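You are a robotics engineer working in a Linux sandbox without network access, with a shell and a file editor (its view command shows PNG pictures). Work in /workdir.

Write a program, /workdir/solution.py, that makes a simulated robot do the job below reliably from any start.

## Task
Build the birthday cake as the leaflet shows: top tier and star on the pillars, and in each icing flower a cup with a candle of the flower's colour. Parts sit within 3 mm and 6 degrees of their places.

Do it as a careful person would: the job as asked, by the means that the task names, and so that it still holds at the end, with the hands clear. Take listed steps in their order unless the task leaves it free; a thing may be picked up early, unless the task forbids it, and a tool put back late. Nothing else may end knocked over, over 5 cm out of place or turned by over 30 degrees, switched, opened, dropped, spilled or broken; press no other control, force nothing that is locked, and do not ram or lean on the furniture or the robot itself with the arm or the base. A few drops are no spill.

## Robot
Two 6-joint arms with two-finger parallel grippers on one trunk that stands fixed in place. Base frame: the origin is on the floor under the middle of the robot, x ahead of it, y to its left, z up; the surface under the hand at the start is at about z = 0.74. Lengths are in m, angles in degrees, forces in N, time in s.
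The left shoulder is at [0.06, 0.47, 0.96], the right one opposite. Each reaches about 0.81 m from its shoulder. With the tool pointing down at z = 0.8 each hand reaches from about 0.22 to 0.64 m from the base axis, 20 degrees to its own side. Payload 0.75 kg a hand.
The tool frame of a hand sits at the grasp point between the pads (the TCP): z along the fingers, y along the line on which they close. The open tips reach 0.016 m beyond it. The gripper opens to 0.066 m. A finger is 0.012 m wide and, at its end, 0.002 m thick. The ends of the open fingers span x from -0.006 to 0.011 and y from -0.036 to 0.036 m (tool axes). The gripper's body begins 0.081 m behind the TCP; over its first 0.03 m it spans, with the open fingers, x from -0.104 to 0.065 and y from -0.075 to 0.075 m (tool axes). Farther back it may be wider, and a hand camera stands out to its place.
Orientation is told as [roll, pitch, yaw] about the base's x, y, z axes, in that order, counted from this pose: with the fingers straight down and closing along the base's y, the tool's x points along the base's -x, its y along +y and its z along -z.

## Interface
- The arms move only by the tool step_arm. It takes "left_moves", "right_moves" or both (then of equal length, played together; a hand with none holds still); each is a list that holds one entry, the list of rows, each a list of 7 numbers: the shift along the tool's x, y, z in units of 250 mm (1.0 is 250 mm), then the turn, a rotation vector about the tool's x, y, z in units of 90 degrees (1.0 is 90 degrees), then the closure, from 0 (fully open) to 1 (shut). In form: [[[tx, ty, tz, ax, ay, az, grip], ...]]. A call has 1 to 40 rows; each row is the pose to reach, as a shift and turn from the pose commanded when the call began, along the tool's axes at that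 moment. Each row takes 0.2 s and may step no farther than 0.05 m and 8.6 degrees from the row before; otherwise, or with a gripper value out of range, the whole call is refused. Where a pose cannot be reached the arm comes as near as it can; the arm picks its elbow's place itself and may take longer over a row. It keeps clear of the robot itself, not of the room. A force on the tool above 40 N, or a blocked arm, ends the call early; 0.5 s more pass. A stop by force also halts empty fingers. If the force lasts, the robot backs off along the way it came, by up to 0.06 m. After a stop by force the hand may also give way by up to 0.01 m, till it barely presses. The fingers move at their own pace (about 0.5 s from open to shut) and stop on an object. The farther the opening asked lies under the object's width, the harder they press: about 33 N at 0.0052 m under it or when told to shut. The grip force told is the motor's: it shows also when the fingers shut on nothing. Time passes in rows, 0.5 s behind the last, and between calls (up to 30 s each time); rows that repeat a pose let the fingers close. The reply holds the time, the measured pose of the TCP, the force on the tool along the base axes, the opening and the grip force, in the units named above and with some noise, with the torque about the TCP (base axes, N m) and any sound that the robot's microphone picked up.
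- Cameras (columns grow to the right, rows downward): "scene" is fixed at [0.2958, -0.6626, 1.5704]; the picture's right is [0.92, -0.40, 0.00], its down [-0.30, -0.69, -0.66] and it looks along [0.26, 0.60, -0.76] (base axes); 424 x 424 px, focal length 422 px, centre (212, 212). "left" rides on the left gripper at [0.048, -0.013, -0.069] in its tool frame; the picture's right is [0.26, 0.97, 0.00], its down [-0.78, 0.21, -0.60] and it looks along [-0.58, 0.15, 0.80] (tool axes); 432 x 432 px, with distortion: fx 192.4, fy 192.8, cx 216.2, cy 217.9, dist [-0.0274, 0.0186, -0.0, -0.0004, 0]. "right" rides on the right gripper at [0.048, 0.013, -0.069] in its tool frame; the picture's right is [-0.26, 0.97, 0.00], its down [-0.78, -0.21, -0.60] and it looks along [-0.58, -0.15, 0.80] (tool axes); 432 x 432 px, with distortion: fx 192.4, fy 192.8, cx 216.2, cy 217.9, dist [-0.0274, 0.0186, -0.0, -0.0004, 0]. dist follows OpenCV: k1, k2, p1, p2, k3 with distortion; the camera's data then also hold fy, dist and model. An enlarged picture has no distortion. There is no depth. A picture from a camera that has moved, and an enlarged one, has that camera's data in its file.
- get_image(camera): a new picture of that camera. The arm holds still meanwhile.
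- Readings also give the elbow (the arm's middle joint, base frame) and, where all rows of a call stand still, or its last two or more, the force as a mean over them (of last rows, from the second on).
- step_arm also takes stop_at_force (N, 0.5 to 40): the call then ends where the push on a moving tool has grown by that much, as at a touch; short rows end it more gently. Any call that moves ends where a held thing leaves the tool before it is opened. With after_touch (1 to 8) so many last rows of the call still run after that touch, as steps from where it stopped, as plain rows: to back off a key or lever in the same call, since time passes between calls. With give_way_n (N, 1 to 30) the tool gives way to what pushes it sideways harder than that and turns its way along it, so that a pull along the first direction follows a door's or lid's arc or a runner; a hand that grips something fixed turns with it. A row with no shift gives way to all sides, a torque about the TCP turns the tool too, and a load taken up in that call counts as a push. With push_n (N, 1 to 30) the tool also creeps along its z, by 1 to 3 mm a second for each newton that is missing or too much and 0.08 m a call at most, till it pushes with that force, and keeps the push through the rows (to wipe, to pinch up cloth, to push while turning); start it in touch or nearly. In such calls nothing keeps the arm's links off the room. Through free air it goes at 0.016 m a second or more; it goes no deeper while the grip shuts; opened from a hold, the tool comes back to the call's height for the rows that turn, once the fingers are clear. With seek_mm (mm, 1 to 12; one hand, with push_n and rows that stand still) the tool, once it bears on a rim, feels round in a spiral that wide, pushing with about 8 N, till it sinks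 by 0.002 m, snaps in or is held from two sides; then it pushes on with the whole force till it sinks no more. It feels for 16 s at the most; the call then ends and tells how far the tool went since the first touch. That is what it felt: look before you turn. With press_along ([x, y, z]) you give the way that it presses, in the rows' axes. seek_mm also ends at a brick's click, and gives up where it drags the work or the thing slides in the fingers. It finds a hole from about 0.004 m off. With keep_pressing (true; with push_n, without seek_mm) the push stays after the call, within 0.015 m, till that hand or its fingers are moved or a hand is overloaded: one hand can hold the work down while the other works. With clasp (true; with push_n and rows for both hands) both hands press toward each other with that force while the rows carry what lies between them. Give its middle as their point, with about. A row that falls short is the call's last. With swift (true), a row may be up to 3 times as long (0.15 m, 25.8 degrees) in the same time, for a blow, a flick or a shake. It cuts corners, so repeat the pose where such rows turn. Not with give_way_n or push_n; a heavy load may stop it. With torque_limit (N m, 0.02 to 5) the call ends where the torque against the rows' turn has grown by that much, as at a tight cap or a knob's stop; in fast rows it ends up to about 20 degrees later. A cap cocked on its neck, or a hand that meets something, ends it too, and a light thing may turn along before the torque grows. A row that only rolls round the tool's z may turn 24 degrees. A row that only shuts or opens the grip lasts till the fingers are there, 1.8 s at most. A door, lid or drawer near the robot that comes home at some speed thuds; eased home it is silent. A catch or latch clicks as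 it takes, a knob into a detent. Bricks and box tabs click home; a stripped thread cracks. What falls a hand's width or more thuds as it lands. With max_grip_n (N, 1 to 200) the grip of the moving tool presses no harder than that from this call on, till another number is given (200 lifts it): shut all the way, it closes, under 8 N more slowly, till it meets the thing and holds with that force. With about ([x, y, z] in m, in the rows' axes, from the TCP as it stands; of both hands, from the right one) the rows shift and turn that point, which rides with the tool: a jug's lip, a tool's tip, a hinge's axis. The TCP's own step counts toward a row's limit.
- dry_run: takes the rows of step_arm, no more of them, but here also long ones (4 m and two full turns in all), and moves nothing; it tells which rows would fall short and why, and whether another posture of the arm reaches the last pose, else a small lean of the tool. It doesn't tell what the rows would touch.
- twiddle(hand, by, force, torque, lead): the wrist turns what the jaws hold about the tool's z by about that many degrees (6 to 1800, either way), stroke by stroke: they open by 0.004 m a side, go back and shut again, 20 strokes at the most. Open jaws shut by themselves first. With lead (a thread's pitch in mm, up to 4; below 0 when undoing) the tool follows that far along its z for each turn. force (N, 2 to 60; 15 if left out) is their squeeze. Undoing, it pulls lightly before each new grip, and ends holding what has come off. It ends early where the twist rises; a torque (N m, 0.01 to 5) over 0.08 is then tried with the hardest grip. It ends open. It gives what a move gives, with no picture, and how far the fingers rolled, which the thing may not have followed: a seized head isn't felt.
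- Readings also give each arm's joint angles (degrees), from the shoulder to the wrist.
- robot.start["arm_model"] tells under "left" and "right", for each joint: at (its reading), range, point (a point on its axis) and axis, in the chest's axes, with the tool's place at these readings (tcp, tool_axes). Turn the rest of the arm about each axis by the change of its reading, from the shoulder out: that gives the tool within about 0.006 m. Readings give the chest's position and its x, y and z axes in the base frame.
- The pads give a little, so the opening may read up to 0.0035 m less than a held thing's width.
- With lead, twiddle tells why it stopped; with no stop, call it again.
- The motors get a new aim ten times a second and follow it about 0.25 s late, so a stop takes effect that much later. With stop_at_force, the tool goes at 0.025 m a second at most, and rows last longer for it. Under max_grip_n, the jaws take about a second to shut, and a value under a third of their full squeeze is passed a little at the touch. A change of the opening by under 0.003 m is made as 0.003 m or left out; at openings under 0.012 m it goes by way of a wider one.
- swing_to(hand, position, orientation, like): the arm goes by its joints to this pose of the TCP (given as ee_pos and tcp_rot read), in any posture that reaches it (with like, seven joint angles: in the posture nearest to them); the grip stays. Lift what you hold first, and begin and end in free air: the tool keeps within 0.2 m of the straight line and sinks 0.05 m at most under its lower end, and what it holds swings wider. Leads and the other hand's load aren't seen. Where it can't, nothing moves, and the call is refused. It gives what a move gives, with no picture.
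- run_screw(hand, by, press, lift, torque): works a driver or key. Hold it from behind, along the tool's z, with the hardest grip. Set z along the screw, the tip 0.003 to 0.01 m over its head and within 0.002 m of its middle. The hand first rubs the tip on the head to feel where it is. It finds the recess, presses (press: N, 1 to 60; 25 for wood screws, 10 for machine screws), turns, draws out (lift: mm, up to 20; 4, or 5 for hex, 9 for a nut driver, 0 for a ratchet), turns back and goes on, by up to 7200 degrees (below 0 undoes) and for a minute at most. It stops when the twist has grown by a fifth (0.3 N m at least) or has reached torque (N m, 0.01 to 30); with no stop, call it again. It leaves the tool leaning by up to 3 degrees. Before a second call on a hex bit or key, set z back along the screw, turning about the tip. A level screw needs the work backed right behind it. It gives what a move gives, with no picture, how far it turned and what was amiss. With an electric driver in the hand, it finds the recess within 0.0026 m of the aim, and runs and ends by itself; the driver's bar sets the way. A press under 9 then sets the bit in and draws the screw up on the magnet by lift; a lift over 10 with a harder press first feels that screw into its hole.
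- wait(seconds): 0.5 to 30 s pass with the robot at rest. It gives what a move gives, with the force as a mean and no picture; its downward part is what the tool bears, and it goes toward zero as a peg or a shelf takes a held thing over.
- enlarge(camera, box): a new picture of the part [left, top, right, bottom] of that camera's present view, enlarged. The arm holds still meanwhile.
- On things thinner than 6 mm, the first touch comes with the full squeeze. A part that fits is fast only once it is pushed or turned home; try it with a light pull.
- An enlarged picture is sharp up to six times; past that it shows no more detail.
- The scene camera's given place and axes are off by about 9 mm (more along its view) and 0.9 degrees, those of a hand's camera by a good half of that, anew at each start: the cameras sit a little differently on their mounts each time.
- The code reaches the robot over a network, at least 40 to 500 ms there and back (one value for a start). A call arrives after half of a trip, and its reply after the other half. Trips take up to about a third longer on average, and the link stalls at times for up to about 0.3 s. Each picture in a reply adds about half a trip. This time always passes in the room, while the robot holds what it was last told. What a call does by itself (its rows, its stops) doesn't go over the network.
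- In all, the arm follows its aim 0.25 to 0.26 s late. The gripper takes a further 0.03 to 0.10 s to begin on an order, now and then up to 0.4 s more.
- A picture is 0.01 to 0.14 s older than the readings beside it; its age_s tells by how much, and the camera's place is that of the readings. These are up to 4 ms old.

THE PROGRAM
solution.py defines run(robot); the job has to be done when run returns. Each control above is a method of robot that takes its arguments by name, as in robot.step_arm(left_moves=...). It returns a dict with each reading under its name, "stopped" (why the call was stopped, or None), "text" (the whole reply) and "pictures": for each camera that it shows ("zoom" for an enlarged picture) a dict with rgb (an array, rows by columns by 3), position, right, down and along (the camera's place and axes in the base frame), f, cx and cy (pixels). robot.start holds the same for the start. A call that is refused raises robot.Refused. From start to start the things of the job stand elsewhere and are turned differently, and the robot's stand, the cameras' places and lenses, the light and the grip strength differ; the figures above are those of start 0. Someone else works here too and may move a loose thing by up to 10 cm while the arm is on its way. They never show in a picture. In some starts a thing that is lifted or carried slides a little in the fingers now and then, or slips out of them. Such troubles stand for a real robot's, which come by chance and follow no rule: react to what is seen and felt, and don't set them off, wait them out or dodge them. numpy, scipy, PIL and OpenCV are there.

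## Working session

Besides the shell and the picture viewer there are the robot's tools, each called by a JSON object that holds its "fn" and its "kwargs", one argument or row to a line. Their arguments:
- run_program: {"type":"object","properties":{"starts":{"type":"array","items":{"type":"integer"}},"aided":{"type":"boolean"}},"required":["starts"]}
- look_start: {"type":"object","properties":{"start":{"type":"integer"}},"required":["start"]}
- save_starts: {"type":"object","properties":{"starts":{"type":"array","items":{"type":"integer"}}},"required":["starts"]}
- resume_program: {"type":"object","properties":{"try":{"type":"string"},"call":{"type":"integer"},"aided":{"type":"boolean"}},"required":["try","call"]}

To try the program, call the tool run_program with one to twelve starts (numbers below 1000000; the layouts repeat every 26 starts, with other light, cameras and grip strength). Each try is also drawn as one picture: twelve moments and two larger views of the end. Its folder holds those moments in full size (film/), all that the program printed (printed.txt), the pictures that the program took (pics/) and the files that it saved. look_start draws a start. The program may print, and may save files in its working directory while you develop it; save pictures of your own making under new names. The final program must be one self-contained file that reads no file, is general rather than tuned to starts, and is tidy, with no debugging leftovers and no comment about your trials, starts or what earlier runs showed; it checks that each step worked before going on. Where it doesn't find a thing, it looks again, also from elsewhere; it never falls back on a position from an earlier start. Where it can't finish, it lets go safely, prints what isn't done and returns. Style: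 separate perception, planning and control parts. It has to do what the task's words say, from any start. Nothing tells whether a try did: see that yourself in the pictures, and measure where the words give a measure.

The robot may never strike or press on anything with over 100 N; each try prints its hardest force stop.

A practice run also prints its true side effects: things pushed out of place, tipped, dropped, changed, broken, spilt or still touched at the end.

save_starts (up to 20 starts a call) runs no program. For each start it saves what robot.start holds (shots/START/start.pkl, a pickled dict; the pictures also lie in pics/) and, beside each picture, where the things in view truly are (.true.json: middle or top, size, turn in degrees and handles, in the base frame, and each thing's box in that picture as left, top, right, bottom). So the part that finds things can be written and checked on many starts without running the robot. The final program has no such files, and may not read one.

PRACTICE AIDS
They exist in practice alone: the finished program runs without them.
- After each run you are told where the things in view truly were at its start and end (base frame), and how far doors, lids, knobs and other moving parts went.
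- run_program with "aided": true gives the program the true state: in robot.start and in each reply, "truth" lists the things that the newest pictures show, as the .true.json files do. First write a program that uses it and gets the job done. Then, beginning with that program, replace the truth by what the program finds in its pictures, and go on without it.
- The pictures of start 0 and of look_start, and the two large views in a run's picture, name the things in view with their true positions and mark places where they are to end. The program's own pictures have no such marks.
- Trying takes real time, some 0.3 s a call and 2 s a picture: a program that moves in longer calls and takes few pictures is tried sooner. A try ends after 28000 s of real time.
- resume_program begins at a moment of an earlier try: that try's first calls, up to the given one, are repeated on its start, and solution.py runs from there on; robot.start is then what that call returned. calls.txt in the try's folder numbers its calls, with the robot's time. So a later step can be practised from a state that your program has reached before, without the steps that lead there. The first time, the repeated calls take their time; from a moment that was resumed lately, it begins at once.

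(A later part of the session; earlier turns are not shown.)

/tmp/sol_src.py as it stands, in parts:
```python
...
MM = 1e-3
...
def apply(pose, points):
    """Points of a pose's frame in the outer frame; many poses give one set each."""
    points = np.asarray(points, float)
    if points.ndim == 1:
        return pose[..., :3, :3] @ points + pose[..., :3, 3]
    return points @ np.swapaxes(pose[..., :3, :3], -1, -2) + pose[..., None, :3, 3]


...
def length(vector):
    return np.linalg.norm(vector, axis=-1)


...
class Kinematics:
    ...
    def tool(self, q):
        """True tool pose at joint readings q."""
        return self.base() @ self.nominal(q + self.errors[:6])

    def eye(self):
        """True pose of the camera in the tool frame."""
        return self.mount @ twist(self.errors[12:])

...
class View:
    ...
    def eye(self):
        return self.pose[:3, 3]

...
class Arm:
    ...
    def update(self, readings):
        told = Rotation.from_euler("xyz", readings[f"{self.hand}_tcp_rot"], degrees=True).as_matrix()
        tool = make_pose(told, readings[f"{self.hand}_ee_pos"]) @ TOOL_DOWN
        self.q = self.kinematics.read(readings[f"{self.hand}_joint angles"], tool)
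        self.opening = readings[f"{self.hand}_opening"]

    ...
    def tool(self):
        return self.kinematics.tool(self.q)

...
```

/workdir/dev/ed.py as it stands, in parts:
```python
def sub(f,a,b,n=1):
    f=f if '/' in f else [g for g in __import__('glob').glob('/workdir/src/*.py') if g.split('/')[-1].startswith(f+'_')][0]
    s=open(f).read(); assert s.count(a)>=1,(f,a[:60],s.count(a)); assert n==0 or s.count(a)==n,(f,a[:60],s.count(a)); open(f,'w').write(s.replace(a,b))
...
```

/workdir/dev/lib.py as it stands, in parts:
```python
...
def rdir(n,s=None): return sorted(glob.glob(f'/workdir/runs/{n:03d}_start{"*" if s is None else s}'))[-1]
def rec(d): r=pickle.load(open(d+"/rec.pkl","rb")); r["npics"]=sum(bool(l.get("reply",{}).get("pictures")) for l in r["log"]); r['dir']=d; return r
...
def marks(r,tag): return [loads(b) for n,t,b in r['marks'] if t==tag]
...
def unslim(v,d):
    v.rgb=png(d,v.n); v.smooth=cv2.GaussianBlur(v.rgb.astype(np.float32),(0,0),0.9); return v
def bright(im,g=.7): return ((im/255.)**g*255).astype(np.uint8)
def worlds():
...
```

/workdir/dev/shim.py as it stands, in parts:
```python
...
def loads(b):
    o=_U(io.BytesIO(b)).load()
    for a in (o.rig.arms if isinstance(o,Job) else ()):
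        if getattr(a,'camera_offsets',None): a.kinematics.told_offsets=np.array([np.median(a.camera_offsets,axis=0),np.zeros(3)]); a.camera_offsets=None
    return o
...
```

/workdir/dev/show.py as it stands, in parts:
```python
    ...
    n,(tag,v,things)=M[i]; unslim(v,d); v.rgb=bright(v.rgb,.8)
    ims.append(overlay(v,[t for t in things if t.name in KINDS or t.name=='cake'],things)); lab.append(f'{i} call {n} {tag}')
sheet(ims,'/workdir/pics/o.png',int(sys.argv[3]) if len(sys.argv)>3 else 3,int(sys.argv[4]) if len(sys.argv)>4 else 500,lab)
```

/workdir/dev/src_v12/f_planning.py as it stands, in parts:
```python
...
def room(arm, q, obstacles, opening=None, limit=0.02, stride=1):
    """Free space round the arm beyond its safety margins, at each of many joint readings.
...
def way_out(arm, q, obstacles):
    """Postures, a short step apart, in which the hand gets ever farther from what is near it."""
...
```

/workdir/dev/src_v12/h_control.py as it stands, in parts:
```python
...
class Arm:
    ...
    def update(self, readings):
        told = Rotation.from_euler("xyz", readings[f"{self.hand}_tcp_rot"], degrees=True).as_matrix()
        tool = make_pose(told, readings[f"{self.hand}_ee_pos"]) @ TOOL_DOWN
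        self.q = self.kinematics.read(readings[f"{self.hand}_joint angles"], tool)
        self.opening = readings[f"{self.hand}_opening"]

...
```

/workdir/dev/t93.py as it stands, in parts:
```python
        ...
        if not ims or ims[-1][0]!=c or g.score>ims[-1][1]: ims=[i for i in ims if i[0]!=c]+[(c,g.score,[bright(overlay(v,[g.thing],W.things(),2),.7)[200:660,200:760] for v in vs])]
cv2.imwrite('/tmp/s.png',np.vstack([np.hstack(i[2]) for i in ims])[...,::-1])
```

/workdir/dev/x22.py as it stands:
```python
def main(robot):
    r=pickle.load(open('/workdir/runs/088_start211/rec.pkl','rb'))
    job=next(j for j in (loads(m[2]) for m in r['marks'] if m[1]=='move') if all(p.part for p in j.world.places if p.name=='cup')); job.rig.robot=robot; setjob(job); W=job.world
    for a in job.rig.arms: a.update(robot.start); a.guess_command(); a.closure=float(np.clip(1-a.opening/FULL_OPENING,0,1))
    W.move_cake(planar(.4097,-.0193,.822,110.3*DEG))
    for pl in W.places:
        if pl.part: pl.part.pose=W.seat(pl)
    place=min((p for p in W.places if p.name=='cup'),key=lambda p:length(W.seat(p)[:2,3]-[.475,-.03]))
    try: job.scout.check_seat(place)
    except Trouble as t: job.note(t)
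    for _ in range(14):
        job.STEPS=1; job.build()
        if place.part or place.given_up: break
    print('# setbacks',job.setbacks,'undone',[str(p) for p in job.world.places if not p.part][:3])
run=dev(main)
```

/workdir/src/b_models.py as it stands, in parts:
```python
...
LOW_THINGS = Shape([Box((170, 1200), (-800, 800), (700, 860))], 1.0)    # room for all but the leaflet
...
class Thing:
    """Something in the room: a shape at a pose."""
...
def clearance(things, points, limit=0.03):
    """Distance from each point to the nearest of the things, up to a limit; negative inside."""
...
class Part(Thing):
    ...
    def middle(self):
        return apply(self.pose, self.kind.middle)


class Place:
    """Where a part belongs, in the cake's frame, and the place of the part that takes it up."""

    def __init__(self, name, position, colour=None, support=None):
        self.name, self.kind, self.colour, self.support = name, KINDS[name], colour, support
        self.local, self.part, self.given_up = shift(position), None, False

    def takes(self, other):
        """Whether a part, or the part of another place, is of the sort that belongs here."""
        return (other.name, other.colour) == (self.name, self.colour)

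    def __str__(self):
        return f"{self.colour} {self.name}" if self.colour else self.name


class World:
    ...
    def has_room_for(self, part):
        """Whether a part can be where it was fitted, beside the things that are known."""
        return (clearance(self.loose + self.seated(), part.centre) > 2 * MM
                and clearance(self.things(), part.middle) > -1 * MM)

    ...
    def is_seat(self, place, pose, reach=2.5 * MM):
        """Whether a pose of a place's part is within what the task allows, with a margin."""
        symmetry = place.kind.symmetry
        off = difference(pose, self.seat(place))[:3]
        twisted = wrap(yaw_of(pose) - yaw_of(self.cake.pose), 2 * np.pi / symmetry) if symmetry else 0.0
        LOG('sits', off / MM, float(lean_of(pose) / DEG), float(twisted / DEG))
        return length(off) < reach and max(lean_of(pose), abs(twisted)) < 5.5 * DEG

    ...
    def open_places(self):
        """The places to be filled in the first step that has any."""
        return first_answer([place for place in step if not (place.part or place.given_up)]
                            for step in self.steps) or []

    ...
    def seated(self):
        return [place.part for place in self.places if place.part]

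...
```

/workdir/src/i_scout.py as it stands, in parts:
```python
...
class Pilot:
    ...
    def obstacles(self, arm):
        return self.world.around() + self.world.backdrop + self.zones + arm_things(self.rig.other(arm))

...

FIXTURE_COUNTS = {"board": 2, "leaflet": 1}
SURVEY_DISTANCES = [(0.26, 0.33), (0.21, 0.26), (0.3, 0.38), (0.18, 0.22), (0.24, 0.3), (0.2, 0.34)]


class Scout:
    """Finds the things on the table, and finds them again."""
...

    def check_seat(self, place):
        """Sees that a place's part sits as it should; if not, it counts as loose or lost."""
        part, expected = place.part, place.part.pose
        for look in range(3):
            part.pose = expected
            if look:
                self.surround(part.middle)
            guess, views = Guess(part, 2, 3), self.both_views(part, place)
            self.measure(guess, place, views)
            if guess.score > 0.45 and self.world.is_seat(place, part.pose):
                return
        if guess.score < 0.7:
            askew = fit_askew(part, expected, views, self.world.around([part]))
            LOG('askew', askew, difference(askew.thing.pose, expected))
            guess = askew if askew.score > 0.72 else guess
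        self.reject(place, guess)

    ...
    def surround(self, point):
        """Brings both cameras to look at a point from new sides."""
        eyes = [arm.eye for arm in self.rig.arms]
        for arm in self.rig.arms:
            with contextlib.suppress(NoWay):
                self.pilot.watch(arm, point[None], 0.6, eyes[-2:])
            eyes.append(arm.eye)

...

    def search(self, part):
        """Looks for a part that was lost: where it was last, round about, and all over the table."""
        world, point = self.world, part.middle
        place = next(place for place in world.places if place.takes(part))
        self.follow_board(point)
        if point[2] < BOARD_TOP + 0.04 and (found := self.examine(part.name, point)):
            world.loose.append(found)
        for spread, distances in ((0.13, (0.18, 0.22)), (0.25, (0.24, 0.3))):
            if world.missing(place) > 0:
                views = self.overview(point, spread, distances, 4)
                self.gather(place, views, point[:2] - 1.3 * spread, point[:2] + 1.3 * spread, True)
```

```bash
cd /workdir/dev; python3 - <<'E'
from ed import *
sub('i','FIXTURE_COUNTS = {"board": 2, "leaflet": 1}\n','')
sub('b','''class Place:
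''','''FIXTURE_COUNTS = {"board": 2, "leaflet": 1}


class Place:
''')
E
sed -n 110,119p ../src/i_scout.py; ./build.sh x22.py
```

```text
    def make_way(self, arm, point):
        if length(self.rig.other(arm).tool[:3, 3] - point) < 0.35:
            self.go_home(self.rig.other(arm))


SURVEY_DISTANCES = [(0.26, 0.33), (0.21, 0.26), (0.3, 0.38), (0.18, 0.22), (0.24, 0.3), (0.2, 0.34)]


class Scout:
```

{"fn": "resume_program", "kwargs": {
  "try": "087_start211",
  "call": 803
}}

```text
start 211: the program ran to its end; ended at 1923 s after 476 calls; force stops 1, the hardest at 40 N; side effects: none; picture: runs/089_start211/film.png
truly, at the start (base frame, m): iced birthday cake middle [0.432, -0.003, 0.781], turned 112.0 degrees; spiked pillar middle [0.324, -0.275, 0.789], turned -79.0 degrees; spiked pillar middle [0.383, -0.264, 0.789], turned -79.0 degrees; spiked pillar middle [0.334, -0.329, 0.789], turned -79.0 degrees; spiked pillar middle [0.393, -0.318, 0.789], turned -79.0 degrees; separator plate middle [0.502, -0.272, 0.774], turned -79.0 degrees; small top tier middle [0.403, -0.395, 0.784], turned -79.0 degrees; candle cup middle [0.285, 0.337, 0.747], turned -138.0 degrees; pink striped candle middle [0.48, 0.365, 0.773], turned -90.0 degrees; candle cup middle [0.345, 0.3, 0.759], turned -90.0 degrees; blue striped candle middle [0.545, 0.3, 0.773], turned -90.0 degrees; candle cup middle [0.655, 0.241, 0.747], turned 118.0 degrees; yellow striped candle middle [0.48, 0.235, 0.773], turned -90.0 degrees; candle cup middle [0.49, 0.165, 0.747], turned 116.0 degrees; pink striped candle middle [0.545, 0.235, 0.773], turned -90.0 degrees; candle cup middle [0.381, 0.469, 0.755], turned 31.0 degrees
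truly, at the end (base frame, m): iced birthday cake middle [0.411, -0.024, 0.781], turned 106.0 degrees; spiked pillar middle [0.379, -0.007, 0.832], turned 18.0 degrees; spiked pillar middle [0.429, 0.008, 0.832], turned 31.0 degrees; spiked pillar middle [0.393, -0.056, 0.832], turned -164.0 degrees; spiked pillar middle [0.444, -0.042, 0.832], turned -171.0 degrees; separator plate middle [0.502, -0.272, 0.774], turned -79.0 degrees; small top tier middle [0.403, -0.395, 0.784], turned -79.0 degrees; gold star topper middle [0.55, -0.365, 0.774], turned -79.0 degrees; candle cup middle [0.393, 0.039, 0.821], turned -28.0 degrees; pink striped candle middle [0.48, 0.365, 0.773], turned -90.0 degrees; candle cup middle [0.347, -0.009, 0.821], turned 106.0 degrees; blue striped candle middle [0.545, 0.3, 0.773], turned -90.0 degrees; candle cup middle [0.457, 0.024, 0.821], turned -152.0 degrees; yellow striped candle middle [0.48, 0.235, 0.773], turned -90.0 degrees; candle cup middle [0.366, -0.071, 0.821], turned -133.0 degrees; pink striped candle middle [0.545, 0.235, 0.773], turned -90.0 degrees

calls 476 pics 173 sim 1923 real 571 in calls 392
```

```bash
cd /workdir/dev; grep -a -v "^$" ../runs/089_start211/full.txt | cut -c1-330 | grep -a -v "examined\|fixtures\|^f: " | head -50
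```

```text
2 measure [0.27/233] -0.4 1.5 -1.9 / 5.2 -1.6 -0.1; [0.81/114] -0.1 0.1 -0.3 / -0.0 0.0 -0.0;
4 measure [0.26/235] -0.3 2.1 -1.2 / 7.4 -2.1 -0.1; [0.82/114] 0.0 -0.1 -0.1 / -0.0 0.0 -0.0;
6 measure [0.32/233] 0.2 1.5 -2.8 / 4.8 -3.2 -0.1; [0.80/115] -0.0 0.0 -0.1 / -0.0 0.0 0.0;
6 askew [0.96/238] -2.2 2.1 0.7 / -2.2 17.6 1.8;
Setback: the cup does not sit right.
6 SETBACK the cup does not sit right
@6 6 TRANSFER left cup 472.5 -28.4 822.4; cup 474.6 -30.3 821.4; 1.82 0
13 confirm [0.89/55] 0.1 -0.0 0.6 / -0.1 0.0 0.6;
d: 0.0 0.4 10.1; 0 d: 1.0 -0.3 7.2; 1.29 d: 0.3 0.2 3.7; 0.33 d: 0.0 0.6 1.1; 0 d: -0.1 0.5 -0.6; 0    ! 21 step_arm stopped in row 2 (left hand): the held thing left the tool; the commanded pose is now the measured one ["left joints allow a turn about the tool's z of: [300.0, -40.0]", 'stopped in row 2 (left hand): the held thi
Setback: the arm was stopped: stopped in row 2 (left hand): the held thing left the tool; the commanded pose is now the measured one.
21 SETBACK the arm was stopped: stopped in row 2 (left hand): the held thing left the tool; the commanded pose is now the measured one
@21 21 TRANSFER right cup 472.6 -28.4 823.0; cup 474.6 -30.3 821.4; 1.68 0
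c: -2.7; c: -2.7; c: 4.6; 30 confirm [0.12/72] 0.1 -0.9 0.8 / 0.2 -0.0 -0.4;
Setback: a cup is no longer where it was.
30 SETBACK a cup is no longer where it was
@255 @255 255 TRANSFER right cup 216.1 59.3 746.9; cup 474.6 -30.3 821.4; 1.58 0
261 confirm [0.31/153] -0.0 -1.9 0.1 / -0.0 -0.2 2.0;
Setback: a cup is no longer where it was.
261 SETBACK a cup is no longer where it was
c: -67.9; c: -62.9; c: -53.9; c: -42.8; c: -31.7;    ! 266 step_arm stopped in row 3 (right hand): the force on the tool passed its limit at 40 N (the readings are from after the stop) (hand on the robot's body); the commanded pose is now the measured one ["right joints allow a turn about the tool's z of: [290.0, -60.0]", 'stops
Setback: the arm was stopped: stopped in row 3 (right hand): the force on the tool passed its limit at 40 N (the readings are from after the stop) (hand on the robot's body); the commanded pose is now the measured one.
266 SETBACK the arm was stopped: stopped in row 3 (right hand): the force on the tool passed its limit at 40 N (the readings are from after the stop) (hand on the robot's body); the commanded pose is now the measured one
@476 # setbacks 5 undone ['cup', 'plate', 'tier']
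```

```bash
cd /workdir/dev; grep -a "examined.*True\|^f: .*True" ../runs/089_start211/full.txt | cut -c1-200; grep -n "ROBOT_BODY =\|^STAND\b\|STAND =" -A3 ../src/b_models.py | cut -c1-220; python3 - <<'E'
from lib import *
r=rec(rdir(89,211))
for i in list(range(17,23))+list(range(259,269)):
    l=r['log'][i-1]; R=l.get('reply',{}); h='left' if i<100 else 'right'
    print(i,l['name'],{k:(len(v[0]) if 'moves' in k else v) for k,v in l['args'].items() if k!='like'},R.get(h+'_ee_pos'),R.get(h+'_tcp_rot'),R.get(h+'_opening'),R.get(h+'_force'),R.get(h+'_joint angles') if i>262 else '')
print(r['log'][20]['reply']['text'][-300:])
V=[(n,loads(b)) for n,t,b in r['marks'] if t=='view']
ims=[]
for n,(tag,v,T) in V:
    if n in (13,30,261) or (tag=='examine' and 245<n<=255): ims.append(cv2.putText(bright(unslim(v,r['dir']).rgb).copy(),f'{n} {tag}',(5,20),0,.7,(0,255,0),2))
ims=ims[:2]+ims[-4:]
cv2.imwrite('/tmp/s.png',np.vstack([np.hstack(ims[:3]),np.hstack(ims[3:])])[...,::-1])
E
```

```text
f: [0.78/207] 255 examined cup 229.7 54.0 747.5; None True
211:STAND = Shape([Box((-300, 171), (-640, 640), (770, 833))]
212-              + [Box((-10, 192), span, (831, 853)) for span in ((380, 560), (-560, -380))]
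213-              + [Box((-10, 130), span, (838, 1000)) for span in ((400, 540), (-540, -400))], 1.0)
214-TABLE = Shape([Box((100, 1500), (-1200, 1200), (440, 740))], 1.0)
--
232:ROBOT_BODY = Thing("stand", STAND, np.eye(4))
233-
234-
235-def clearance(things, points, limit=0.03):
17 step_arm {'left_moves': 2} [0.4712, -0.0133, 0.8434] [18.1, 32.7, 109.0] 0.0238 [13.3, -9.7, 0.8] 
18 step_arm {'left_moves': 1} [0.4705, -0.0128, 0.8399] [18.1, 32.8, 108.9] 0.0238 [11.3, -8.9, 2.1] 
19 step_arm {'left_moves': 1} [0.4701, -0.0124, 0.8373] [17.9, 32.9, 108.9] 0.0238 [10.6, -8.2, 1.6] 
20 step_arm {'left_moves': 1} [0.47, -0.0126, 0.8356] [17.9, 33.1, 108.8] 0.0236 [12.3, -8.0, 3.4] 
21 step_arm {'left_moves': 2} [0.4691, -0.0116, 0.8332] [18.0, 33.0, 108.8] 0.0 [-15.0, 12.1, -0.8] 
22 swing_to {'hand': 'left', 'position': [0.472555740337978, -0.015028430909934831, 0.8539106207817022], 'orientation': [16.93480284575068, 34.853364277224465, 108.25355279560108]} [0.4693, -0.0117, 0.8339] [18.0, 33.1, 108.7] 0.0 [5.1, -3.7, -0.6] 
259 step_arm {'right_moves': 22} [0.2244, 0.0588, 0.8409] [-1.0, -28.6, -178.8] 0.0241 [-13.5, -27.9, -0.8] 
260 step_arm {'right_moves': 1} [0.2221, 0.0588, 0.8021] [-0.9, -28.2, -178.8] 0.0241 [3.0, 6.6, 3.8] 
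261 enlarge {'camera': 'right', 'box': [167, 112, 251, 196]} None None None None 
262 step_arm {'right_moves': 4} [0.2158, 0.0588, 0.8071] [-0.8, -28.3, -179.0] 0.0241 [15.0, 30.2, -5.2] 
263 step_arm {'right_moves': 2} [0.208, 0.0593, 0.8161] [-0.9, -28.2, -179.1] 0.0241 [13.7, 30.4, -3.6] [65.3, 59.5, 0.0, 43.8, 25.6, 89.0, -118.7]
264 step_arm {'right_moves': 2} [0.197, 0.0578, 0.8273] [-0.9, -28.2, -179.0] 0.0241 [6.3, 15.2, -5.5] [66.3, 56.7, 0.0, 47.1, 25.8, 88.1, -118.2]
265 step_arm {'right_moves': 2} [0.1847, 0.0551, 0.8385] [-0.1, -28.0, -179.4] 0.0241 [14.7, 29.0, -4.7] [67.4, 54.2, 0.0, 49.7, 25.6, 88.1, -116.8]
266 step_arm {'right_moves': 3} [0.1833, 0.0505, 0.8579] [-0.1, -27.1, 179.6] 0.0241 [1.0, -1.3, 4.1] [67.6, 50.7, 0.0, 52.4, 25.0, 87.9, -115.5]
267 swing_to {'hand': 'right', 'position': [0.18440470037775542, 0.054466914052652596, 0.8749993406582989], 'orientation': [-2.233457146586861, -26.480532050730254, -179.42317611147342]} [0.1835, 0.0503, 0.858] [0.0, -27.2, 179.6] 0.0241 [-7.3, -15.6, -3.4] [67.6, 50.7, 0.0, 52.4, 25.0, 87.9, -115.5]
268 step_arm {'right_moves': 2} [0.1786, 0.0509, 0.8647] [-0.3, -26.9, 179.8] 0.0241 [10.6, 26.2, -3.2] [68.1, 49.7, 0.0, 52.9, 25.0, 87.9, -115.0]
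w: [0.0392, -0.4741, 1.2651]
left joints allow a turn about the tool's z of: [300.0, -40.0]
chest position: [-0.0001, 0.0001, 0.9601]
chest axes: [[1.0, 0.0, 0.0], [0.0, 1.0, 0.0], [0.0, 0.0, 1.0]]
stopped in row 2 (left hand): the held thing left the tool; the commanded pose is now the measured one
```

View /tmp/s.png

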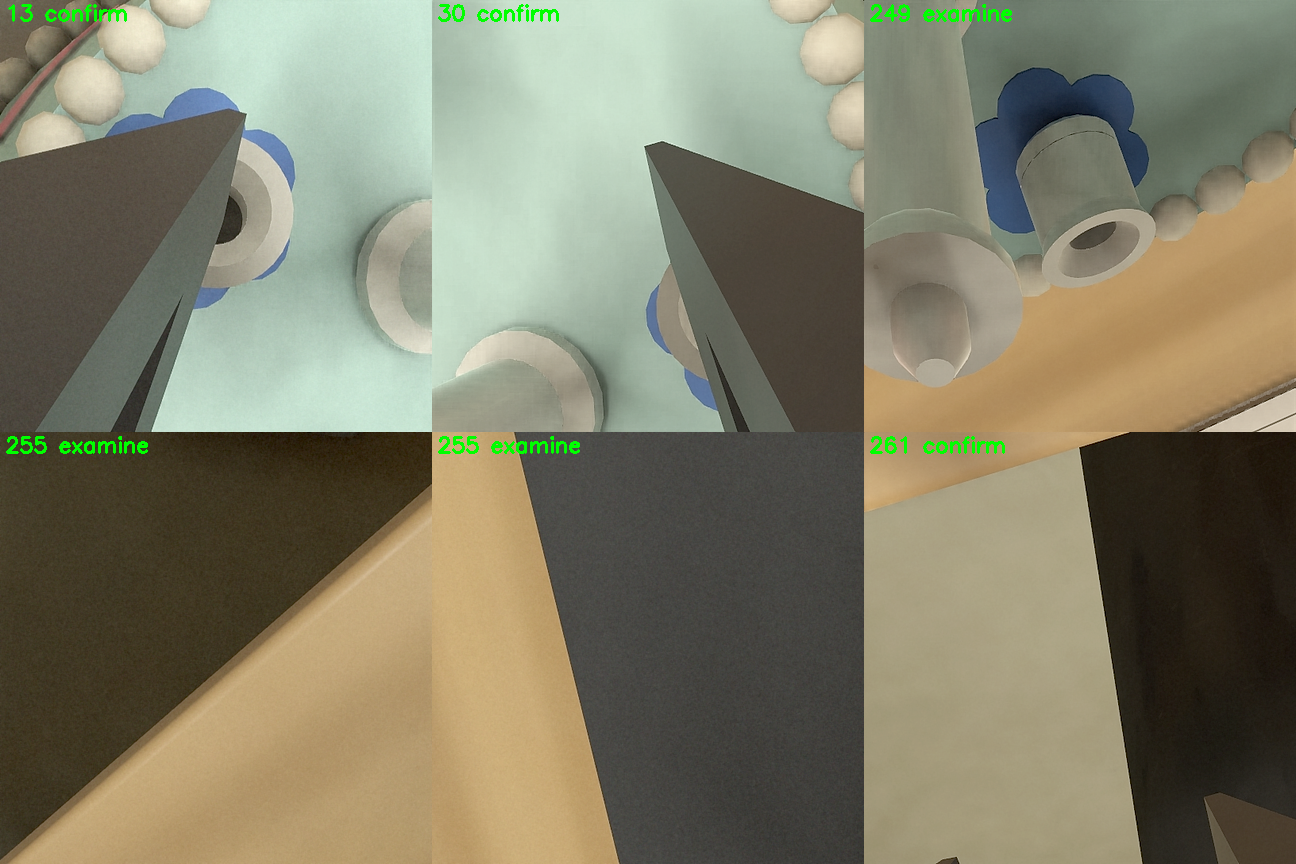

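```bash
cd /workdir; sed -n 1,113p src/i_scout.py; sed -n 44,131p src/f_planning.py
```

```text
# ======================================================================================
# The job: getting about, and looking for things
# ======================================================================================

class CakeMoved(Trouble):
    """The cake is not where it was."""


class Pilot:
    """Leads the arms through the free room."""

    def __init__(self, rig, world):
        self.rig, self.world = rig, world
        self.site = None    # the tool pose of the latest fine work
        self.zones = []     # room that the hands keep out of for the time being

    def obstacles(self, arm):
        return self.world.around() + self.world.backdrop + self.zones + arm_things(self.rig.other(arm))

    def go(self, arm, goal):
        """Goes to a posture; the other arm makes way if it has to, unless it is showing a part."""
        other = self.rig.other(arm)
        if np.abs(goal - arm.q).max() < 1 * DEG:
            return
        if other.load and goal is not arm.home:
            return self.travel(arm, goal)
        with contextlib.suppress(NoWay):
            if room(arm, goal, arm_things(other)) > 0.01:
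                return self.travel(arm, goal)
        self.travel(other, other.home)
        self.travel(arm, goal)

    def travel(self, arm, goal):
        if travel_time(goal, arm.q) > 0.05:
            self.get_clear(arm)
        self.rig.travel(arm, route(arm, goal, self.obstacles(arm)))

    def get_clear(self, arm):
        """Draws a hand slowly out of a tight spot."""
        obstacles = self.obstacles(arm)
        for q in way_out(arm, arm.q, obstacles)[1:] if room(arm, arm.q, obstacles) < 3 * MM else ():
            LOG('   clear', room(arm, arm.q, obstacles) / MM)
            self.rig.travel(arm, [q], 0.012)
            if room(arm, arm.q, obstacles) > 6 * MM:
                break

    def go_home(self, arm):
        self.go(arm, arm.home)

    def has_room_to_open(self, arm, opening):
        return opening < arm.opening + 2 * MM or room(arm, arm.q, self.obstacles(arm), opening) > 4 * MM

    def open(self, arm, opening):
        """Opens an empty hand; at home, if there is no room for that here."""
        if not self.has_room_to_open(arm, opening):
            self.go_home(arm)
        self.rig.open(arm, opening)

    @contextlib.contextmanager
    def keeping_off(self, shape, pose=np.eye(4)):
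        """Keeps the hands out of some room in which there may be things unseen."""
        self.zones.append(Thing("zone", shape, pose))
        try:
            for arm in self.rig.arms:
                if room(arm, arm.q, self.zones) < 0:
                    self.go_home(arm)
            yield
        finally:
            self.zones.pop()

    def hover(self, arm, tool, height):
        """Goes to a height over a tool pose, ready for fine work."""
        self.site = tool
        arm.guess_command()
        self.go(arm, arm.postures(shift(height * Z) @ tool))
        self.rig.resume(arm)

    def go_to_look(self, arm, postures):
        """Goes to one of the first few postures that can be reached."""
        for q in itertools.islice(postures, 0, 16, 4):
            with contextlib.suppress(NoWay):
                self.go(arm, q)
                if arm.closure == 1 and not arm.load and self.has_room_to_open(arm, FULL_OPENING):
                    self.rig.open(arm, FULL_OPENING)
                return
        raise NoWay(f"the {arm.hand} camera cannot be brought to look there")

    def face(self, arm, target, distances):
        """Brings the camera to look steeply down at a point."""
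        q, eyes = viewpoints(arm, target, distances)
        cost = travel_time(q, arm.q) + 2 * np.maximum(0, 0.8 - unit(eyes - target)[:, 2])
        self.go_to_look(arm, (q[index] for index in first_with_room(arm, q, cost, self.obstacles(arm))))

    def watch(self, arm, points, steepness, other_eyes=(), distances=(0.15, 0.19, 0.24), reserved=()):
        """Brings the camera to where points show well, and not as they do from other eyes.

        The arm stays out of the reserved room, which is given as things.
        """
        obstacles = [*self.obstacles(arm), *reserved]
        scenery = self.world.things() + arm_things(self.rig.other(arm))[:3]
        self.go_to_look(arm, good_viewpoints(arm, points, distances, steepness, obstacles, scenery, other_eyes))

    def nearest_arm(self, point):
        """The arm on the side of a point; the other one is sent out of its way."""
        arm = min(self.rig.arms, key=lambda arm: length(arm.kinematics.shoulder - point))
        self.make_way(arm, point)
        return arm

    def make_way(self, arm, point):
        if length(self.rig.other(arm).tool[:3, 3] - point) < 0.35:
            self.go_home(self.rig.other(arm))
def room(arm, q, obstacles, opening=None, limit=0.02, stride=1):
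    """Free space round the arm beyond its safety margins, at each of many joint readings.

    The hand is taken as it is, or empty at a given opening. A stride over 1 makes it a quick look.
    """
    q = np.atleast_2d(q)
    load = apply(arm.hold, arm.load.shape.edges(X)[0][::3]) if arm.load and opening is None else ()
    spare = hand_room(arm.kinematics.tool(q), obstacles, opening or arm.opening, limit, stride, load)
    told = arm.kinematics.nominal(q)    # the robot keeps clear of itself by its own reckoning
    if ROBOT_BODY in obstacles and told[:, 0, 3].min() < 0.36:
        spare = np.minimum(spare, hand_room(told, [ROBOT_BODY], opening or arm.opening, limit, 2 * stride + 1))
    elbow, wrist, _ = arm.kinematics.links(q + arm.kinematics.errors[:6])
    forearm = elbow[:, None] + (wrist - elbow)[:, None] * np.linspace(0, 1, 7)[:, None]
    return np.minimum(spare, clearance(obstacles, forearm, limit + 0.055).min(1) - 0.055)


def travel_time(q, other):
    """A measure of the way between two postures."""
    return length((q - other) * [0.5, 0.5, 0.35, 0.2, 0.25, 0.15])


class NoWay(Trouble):
    """An arm cannot get where it should."""


def way_out(arm, q, obstacles):
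    """Postures, a short step apart, in which the hand gets ever farther from what is near it."""
    directions = unit(np.stack(combinations((0, -1, 1), (0, -1, 1), (0, 1)), -1)[1:])
    way = [q]
    for step in (0.008, 0.012, 0.016, 0.02, 0.03, 0.03, 0.03):
        onward = arm.kinematics.joints(shift(step * directions) @ arm.kinematics.tool(way[-1]))
        choices = np.vstack([way[-1], onward[np.isfinite(onward[:, 0])]])
        best = room(arm, choices, obstacles, limit=0.05).argmax()
        if best == 0:
            break
        way.append(choices[best])
    return way


def detours(arm, ends, obstacles):
    """Postures by which a way between two others may lead round obstacles."""
    kinematics, ways = arm.kinematics, [way_out(arm, q, obstacles) for q in ends]
    postures = [arm.home] + ways[0][1:] + ways[1][1:]
    for q, (up, back) in itertools.product((ways[0][-1], ways[1][-1], np.mean(ends, axis=0)),
                                           ((0.04, 0), (0.08, 0.02), (0.14, 0.06), (0.1, 0.14))):
        retreat = up * Z - back * apply(turn(Z, q[0]), X)
        postures.append(kinematics.joints(shift(retreat) @ kinematics.tool(q)))
    postures += [np.r_[arm.home[:3], q[3:]] for q in ends] + [np.r_[q[0], arm.home[1:]] for q in ends]
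    return [q for q in postures if np.isfinite(q).all()]


def route(arm, goal, obstacles, margin=0.015):
    """Postures through which the arm gets to a goal, moving evenly by its joints.

    Near an end that has less room than the margin, the way needs only to gain room steadily.
    """
    kinematics, ends = arm.kinematics, np.array([arm.q, goal])
    if room(arm, goal, obstacles) < -6 * MM:
        raise NoWay(f"no room for the {arm.hand} arm")
    pinching = [thing for thing in obstacles if room(arm, arm.q, [thing]) < -3 * MM]
    groups = [[thing for thing in obstacles if thing not in pinching]] + [[thing] for thing in pinching]
    spare_at_ends = [room(arm, ends, group) for group in groups]

    def is_free(a, b):
        q = np.linspace(a, b, int(travel_time(a, b) / 0.012) + 2)
        from_ends = length(kinematics.tool(q)[:, None, :3, 3] - kinematics.tool(ends)[:, :3, 3])
        needed = [np.minimum((spare - 2 * MM + 0.15 * from_ends).min(1), margin) for spare in spare_at_ends]
        return (kinematics.allows(q) | (from_ends[:, 0] < 0.15)).all() and all(
            (room(arm, q[first::4], group) >= least[first::4]).all()
            for first in range(min(4, len(q))) for group, least in zip(groups, needed))

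    if is_free(*ends):
        return [goal]
    nodes = [*ends, *detours(arm, ends, obstacles)]
    reached, offers = set(), [(0.0, 0, [])]
    while offers:
        offers.sort(key=lambda offer: -offer[0] - 1.5 * travel_time(nodes[offer[1]], goal))
        cost, node, way = offers.pop()
        if node in reached or (way and not is_free(nodes[way[-1]], nodes[node])):
            continue
        if node == 1:
            return [nodes[n] for n in way[1:]] + [goal]
        reached.add(node)
        offers += [(cost + 0.03 + travel_time(nodes[node], q), n, way + [node])
                   for n, q in enumerate(nodes) if n not in reached]
    raise NoWay(f"no free way for the {arm.hand} arm")
```

```bash
cd /workdir/dev; cat > e55.py <<'E'
from ed import *
sub('f','''    """Postures, a short step apart, in which the hand gets ever farther from what is near it."""
''','''    """Postures, a short step apart, in which the hand gets ever farther from what is near it.

    The way out of a zone that is only kept clear does not lead up to anything solid.
    """
    zones = [thing for thing in obstacles if thing.name == "zone"]
    solids = [thing for thing in obstacles if thing not in zones]
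''')
sub('f','''        best = room(arm, choices, obstacles, limit=0.05).argmax()
''','''        spare, outside = (room(arm, choices, things, limit=0.05) for things in (solids, zones))
        best = np.where(spare >= min(spare[0], 0.015), np.minimum(spare, outside), -np.inf).argmax()
''')
sub('b','''        """Whether a part can be where it was fitted, beside the things that are known."""
        return (clearance(self.loose + self.seated(), part.centre) > 2 * MM
''','''        """Whether a part can be where it was fitted: on the table, beside the things that are known."""
        return (part.middle[0] > self.table_edge and clearance(self.loose + self.seated(), part.centre) > 2 * MM
''')
sub('i','''    def check_seat(self, place):
        """Sees that a place's part sits as it should; if not, it counts as loose or lost."""''','''    def check_seat(self, place, least=0.45):
        """Sees, by a least share of its edges, that a place's part sits right; if not, it counts as loose or lost."""''')
sub('i','''            if guess.score > 0.45 and self.world.is_seat(place, part.pose):''','''            if guess.score > least and self.world.is_seat(place, part.pose):''')
sub('i','''    def search(self, part):
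        """Looks for a part that was lost: where it was last, round about, and all over the table."""
        world, point = self.world, part.middle
        place = next(place for place in world.places if place.takes(part))
''','''    def finds_seated(self, part):
        """Whether a part that was lost over an empty place of its own has come to sit in it."""
        for place in self.world.open_places():
            seat = self.world.seat(place)
            if place.takes(part) and length((part.middle - seat[:3, 3])[:2]) < 0.02:
                self.surround(apply(seat, part.kind.middle))
                part.pose, place.part = seat, part
                with contextlib.suppress(Lost):
                    self.check_seat(place, 0.7)
                break
        return part in self.world.seated()

    def search(self, part):
        """Looks for a part that was lost: where it was last, round about, and all over the table."""
        world, point = self.world, part.middle
        place = next(place for place in world.places if place.takes(part))
        if self.finds_seated(part):
            return
''')
E
python3 e55.py; sed -n 235,250p ../src/b_models.py; sed -n 28,43p ../src/f_planning.py; python3 - <<'E'
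from lib import *
r=rec(rdir(89,211)); job=marks(r,'move')[-1]; W=job.world; print(W.table_edge)
arm=job.rig.arms[1]; arm.update(r['log'][259]['reply']); job.pilot.zones=[Thing('zone',LOW_THINGS,np.eye(4))]
print([arm.kinematics.tool(q)[:3,3].round(3) for q in way_out(arm,arm.q,job.pilot.obstacles(arm))])
job.pilot.zones=[]; print([arm.kinematics.tool(q)[:3,3].round(3) for q in way_out(arm,arm.q,job.pilot.obstacles(arm))])
for k in worlds():
    W=world(k).world; print(round((min(p.middle[0] for p in W.loose)-W.table_edge)/MM),end=' ')
E
./build.sh x22.py
```

```text
def clearance(things, points, limit=0.03):
    """Distance from each point to the nearest of the things, up to a limit; negative inside."""
    flat = points.reshape(-1, 3)
    nearest = np.full(len(flat), limit)
    low, high = flat.min(0, initial=np.inf) - limit, flat.max(0, initial=-np.inf) + limit
    for thing in things:
        centre, radius = thing.centre, thing.shape.radius
        if (centre + radius < low).any() or (centre - radius > high).any():
            continue
        near = np.flatnonzero(np.abs(flat[:, 2] - centre[2]) < radius + limit)
        near = near[np.abs(flat[near, 1] - centre[1]) < radius + limit]
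        near = near[np.abs(flat[near, 0] - centre[0]) < radius + limit]
        if len(near):
            local = apply(np.linalg.inv(thing.pose), flat[near])
            nearest[near] = np.minimum(nearest[near], thing.shape.distance(local))
    return nearest.reshape(points.shape[:-1])
def hand_room(tools, obstacles, opening, limit, stride=1, load=()):
    """Free space round a hand beyond its safety margins, at each of many poses; load: points that it holds."""
    fingers = np.vstack([*(apply(pose, FINGER.corners) for pose in finger_poses(np.eye(4), opening)), *load])
    points = apply(tools, np.vstack([fingers, PALM.corners])[::stride])
    margins = np.r_[np.interp(fingers[:, 2], [-0.04, 0], [3 * MM, 1 * MM]), [7 * MM] * len(PALM.corners)]
    spare = (clearance(obstacles, points, limit + 7 * MM) - margins[::stride]).min(-1)
    slender = [thing for thing in obstacles if thing.name in ("pillar", "star", "candle")]
    if slender:    # these may reach in between the hand's points
        centres = apply(inverse(tools), np.vstack([apply(thing.pose, thing.shape.core[0]) for thing in slender]))
        radii = np.concatenate([thing.shape.core[1] for thing in slender])
        hand = hand_things(np.eye(4), opening)
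        for members, margin in ((hand[:1], 7 * MM), (hand[1:], 3 * MM)):
            spare = np.minimum(spare, (clearance(members, centres, limit + 0.015) - radii).min(-1) - margin)
    return np.minimum(spare, limit)


0.23166686441007844
[array([0.226, 0.06 , 0.797]), array([0.221, 0.065, 0.802]), array([0.214, 0.072, 0.809]), array([0.205, 0.081, 0.818])]
[array([0.226, 0.06 , 0.797]), array([0.231, 0.066, 0.797]), array([0.223, 0.075, 0.797]), array([0.223, 0.075, 0.813])]
46 55 44 52 15 8 55 44 50 22 22 18 17 24 29 71 13 24 51 52 50 46 22 34 56 53 
```

```bash
cd /workdir; ls dev | tr '\n' ' '; ls runs | tail -20; wc src/*.py; cp -r src dev/src_v13; head -c 600 solution.py
```

```text
build.sh caketop.npy cal1.py cal2.py cal3.py cal4.py cal_0.pkl cal_1.pkl common.py e1.py e10.py e2.py e3.py e4.py e40.py e41.py e42.py e43.py e44.py e45.py e46.py e47.py e48.py e49.py e5.py e50.py e51.py e52.py e53.py e54.py e55.py e6.py e7.py e8.py e9.py ed.py edges.json feas.py final.py final_out.py final_v12.py fine.pkl fr.py gripview.py kin.py lg.py lg.sh lib.py obs5.pkl old_h_job.py old_i_handling.py partview.py pj.py prof.py res.sh sb.sh seqs.pkl shim.py show.py sight6.pkl sim.py src_v1 src_v10 src_v11 src_v12 src_v2 src_v3 src_v4 src_v5 src_v6 src_v7 src_v8 src_v9 t1.py t10.py t11.py t12.py t13.py t14.py t15.py t16.py t17.py t18.py t19.py t2.py t20.py t21.py t22.py t23.py t24.py t25.py t26.py t27.py t28.py t29.py t3.py t30.py t31.py t32.py t33.py t34.py t35.py t36.py t37.py t38.py t39.py t4.py t40.py t41.py t42.py t43.py t44.py t45.py t46.py t47.py t48.py t49.py t5.py t50.py t51.py t52.py t53.py t54.py t55.py t56.py t57.py t58.py t59.py t6.py t60.py t61.py t62.py t63.py t64.py t65.py t66.py t67.py t68.py t69.py t7.py t70.py t71.py t72.py t73.py t74.py t75.py t76.py t77.py t78.py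 t79.py t8.py t80.py t81.py t82.py t83.py t84.py t85.py t86.py t87.py t88.py t89.py t9.py t90.py t91.py t92.py t93.py t94.py t95.py t96.py t97.py t98.py t99.py truth.py verdict.py worlds x0.py x1.py x10.py x11.py x12.py x13.py x14.py x15.py x16.py x17.py x18.py x19.py x2.py x20.py x21.py x22.py x3.py x4.py x5.py x6.py x7.py x8.py x9.py xr.py zooms.py 082_start191
083_start191
084_start191
085_start191
086_start191
087_start200
087_start201
087_start202
087_start203
087_start204
087_start205
087_start206
087_start207
087_start208
087_start209
087_start210
087_start211
088_start200
088_start211
089_start211
   219   1180   9223 src/a_geometry.py
   525   3444  25299 src/b_models.py
   219   1463  12034 src/c_fitting.py
   412   2837  22535 src/d_finding.py
   212   1419  11142 src/f_planning.py
   424   2875  24484 src/g_moves.py
   322   1912  16036 src/h_control.py
   415   2259  21195 src/i_scout.py
   171    916   8833 src/j_handling.py
   157    617   6843 src/k_job.py
  3076  18922 157624 total
"""Builds the birthday cake of the leaflet with two arms and their hand cameras.

Sections: geometry, models of the things, perception, planning, control, the job.
Lengths are in metres and angles in radians; a pose is a 4 x 4 matrix.
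"""
import contextlib
import functools
import itertools

import cv2
import numpy as np
from scipy.optimize import least_squares
from scipy.spatial.transform import Rotation

MM = 1e-3
DEG = np.pi / 180
X, Y, Z = np.eye(3)
HANDS = ("left", "right")


class Trouble(Exception):
    """A step did not work; the caller may try it another way."""


# ===================
```

{"fn": "resume_program", "kwargs": {
  "try": "087_start211",
  "call": 803
}}

```text
start 211: the program ran to its end; ended at 1077 s after 49 calls; force stops 0; side effects: none; picture: runs/090_start211/film.png
truly, at the start (base frame, m): iced birthday cake middle [0.432, -0.003, 0.781], turned 112.0 degrees; spiked pillar middle [0.324, -0.275, 0.789], turned -79.0 degrees; spiked pillar middle [0.383, -0.264, 0.789], turned -79.0 degrees; spiked pillar middle [0.334, -0.329, 0.789], turned -79.0 degrees; spiked pillar middle [0.393, -0.318, 0.789], turned -79.0 degrees; separator plate middle [0.502, -0.272, 0.774], turned -79.0 degrees; small top tier middle [0.403, -0.395, 0.784], turned -79.0 degrees; candle cup middle [0.285, 0.337, 0.747], turned -138.0 degrees; pink striped candle middle [0.48, 0.365, 0.773], turned -90.0 degrees; candle cup middle [0.345, 0.3, 0.759], turned -90.0 degrees; blue striped candle middle [0.545, 0.3, 0.773], turned -90.0 degrees; candle cup middle [0.655, 0.241, 0.747], turned 118.0 degrees; yellow striped candle middle [0.48, 0.235, 0.773], turned -90.0 degrees; candle cup middle [0.49, 0.165, 0.747], turned 116.0 degrees; pink striped candle middle [0.545, 0.235, 0.773], turned -90.0 degrees; candle cup middle [0.381, 0.469, 0.755], turned 31.0 degrees
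truly, at the end (base frame, m): iced birthday cake middle [0.417, -0.021, 0.781], turned 106.0 degrees; spiked pillar middle [0.384, -0.003, 0.832], turned 19.0 degrees; spiked pillar middle [0.434, 0.012, 0.832], turned 31.0 degrees; spiked pillar middle [0.399, -0.053, 0.832], turned -162.0 degrees; spiked pillar middle [0.449, -0.039, 0.832], turned -167.0 degrees; separator plate middle [0.502, -0.272, 0.774], turned -79.0 degrees; small top tier middle [0.403, -0.395, 0.784], turned -79.0 degrees; gold star topper middle [0.55, -0.365, 0.774], turned -79.0 degrees; candle cup middle [0.398, 0.042, 0.821], turned -29.0 degrees; pink striped candle middle [0.48, 0.365, 0.773], turned -90.0 degrees; candle cup middle [0.352, -0.005, 0.821], turned 105.0 degrees; blue striped candle middle [0.545, 0.3, 0.773], turned -90.0 degrees; candle cup middle [0.462, 0.027, 0.821], turned -161.0 degrees; yellow striped candle middle [0.48, 0.235, 0.773], turned -90.0 degrees; candle cup middle [0.371, -0.068, 0.821], turned -130.0 degrees; pink striped candle middle [0.545, 0.235, 0.773], turned -90.0 degrees
 a turn about the tool's z of: [330.0, -20.0]", 'stopped in row 5 (left hand): the held thing left the tool; the commanded pose is now the measured one']
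# setbacks 4 undone ['plate', 'tier', 'star']

calls 49 pics 10 sim 1076 real 52 in calls 41
```

```bash
cd /workdir; cat dev/x22.py; cat dev/e55.py
```

```text
def main(robot):
    r=pickle.load(open('/workdir/runs/088_start211/rec.pkl','rb'))
    job=next(j for j in (loads(m[2]) for m in r['marks'] if m[1]=='move') if all(p.part for p in j.world.places if p.name=='cup')); job.rig.robot=robot; setjob(job); W=job.world
    for a in job.rig.arms: a.update(robot.start); a.guess_command(); a.closure=float(np.clip(1-a.opening/FULL_OPENING,0,1))
    W.move_cake(planar(.4097,-.0193,.822,110.3*DEG))
    for pl in W.places:
        if pl.part: pl.part.pose=W.seat(pl)
    place=min((p for p in W.places if p.name=='cup'),key=lambda p:length(W.seat(p)[:2,3]-[.475,-.03]))
    try: job.scout.check_seat(place)
    except Trouble as t: job.note(t)
    for _ in range(14):
        job.STEPS=1; job.build()
        if place.part or place.given_up: break
    print('# setbacks',job.setbacks,'undone',[str(p) for p in job.world.places if not p.part][:3])
run=dev(main)
from ed import *
sub('f','''    """Postures, a short step apart, in which the hand gets ever farther from what is near it."""
''','''    """Postures, a short step apart, in which the hand gets ever farther from what is near it.

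    The way out of a zone that is only kept clear does not lead up to anything solid.
    """
    zones = [thing for thing in obstacles if thing.name == "zone"]
    solids = [thing for thing in obstacles if thing not in zones]
''')
sub('f','''        best = room(arm, choices, obstacles, limit=0.05).argmax()
''','''        spare, outside = (room(arm, choices, things, limit=0.05) for things in (solids, zones))
        best = np.where(spare >= min(spare[0], 0.015), np.minimum(spare, outside), -np.inf).argmax()
''')
sub('b','''        """Whether a part can be where it was fitted, beside the things that are known."""
        return (clearance(self.loose + self.seated(), part.centre) > 2 * MM
''','''        """Whether a part can be where it was fitted: on the table, beside the things that are known."""
        return (part.middle[0] > self.table_edge and clearance(self.loose + self.seated(), part.centre) > 2 * MM
''')
sub('i','''    def check_seat(self, place):
        """Sees that a place's part sits as it should; if not, it counts as loose or lost."""''','''    def check_seat(self, place, least=0.45):
        """Sees, by a least share of its edges, that a place's part sits right; if not, it counts as loose or lost."""''')
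sub('i','''            if guess.score > 0.45 and self.world.is_seat(place, part.pose):''','''            if guess.score > least and self.world.is_seat(place, part.pose):''')
sub('i','''    def search(self, part):
        """Looks for a part that was lost: where it was last, round about, and all over the table."""
        world, point = self.world, part.middle
        place = next(place for place in world.places if place.takes(part))
''','''    def finds_seated(self, part):
        """Whether a part that was lost over an empty place of its own has come to sit in it."""
        for place in self.world.open_places():
            seat = self.world.seat(place)
            if place.takes(part) and length((part.middle - seat[:3, 3])[:2]) < 0.02:
                self.surround(apply(seat, part.kind.middle))
                part.pose, place.part = seat, part
                with contextlib.suppress(Lost):
                    self.check_seat(place, 0.7)
                break
        return part in self.world.seated()

    def search(self, part):
        """Looks for a part that was lost: where it was last, round about, and all over the table."""
        world, point = self.world, part.middle
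        place = next(place for place in world.places if place.takes(part))
        if self.finds_seated(part):
            return
''')
```

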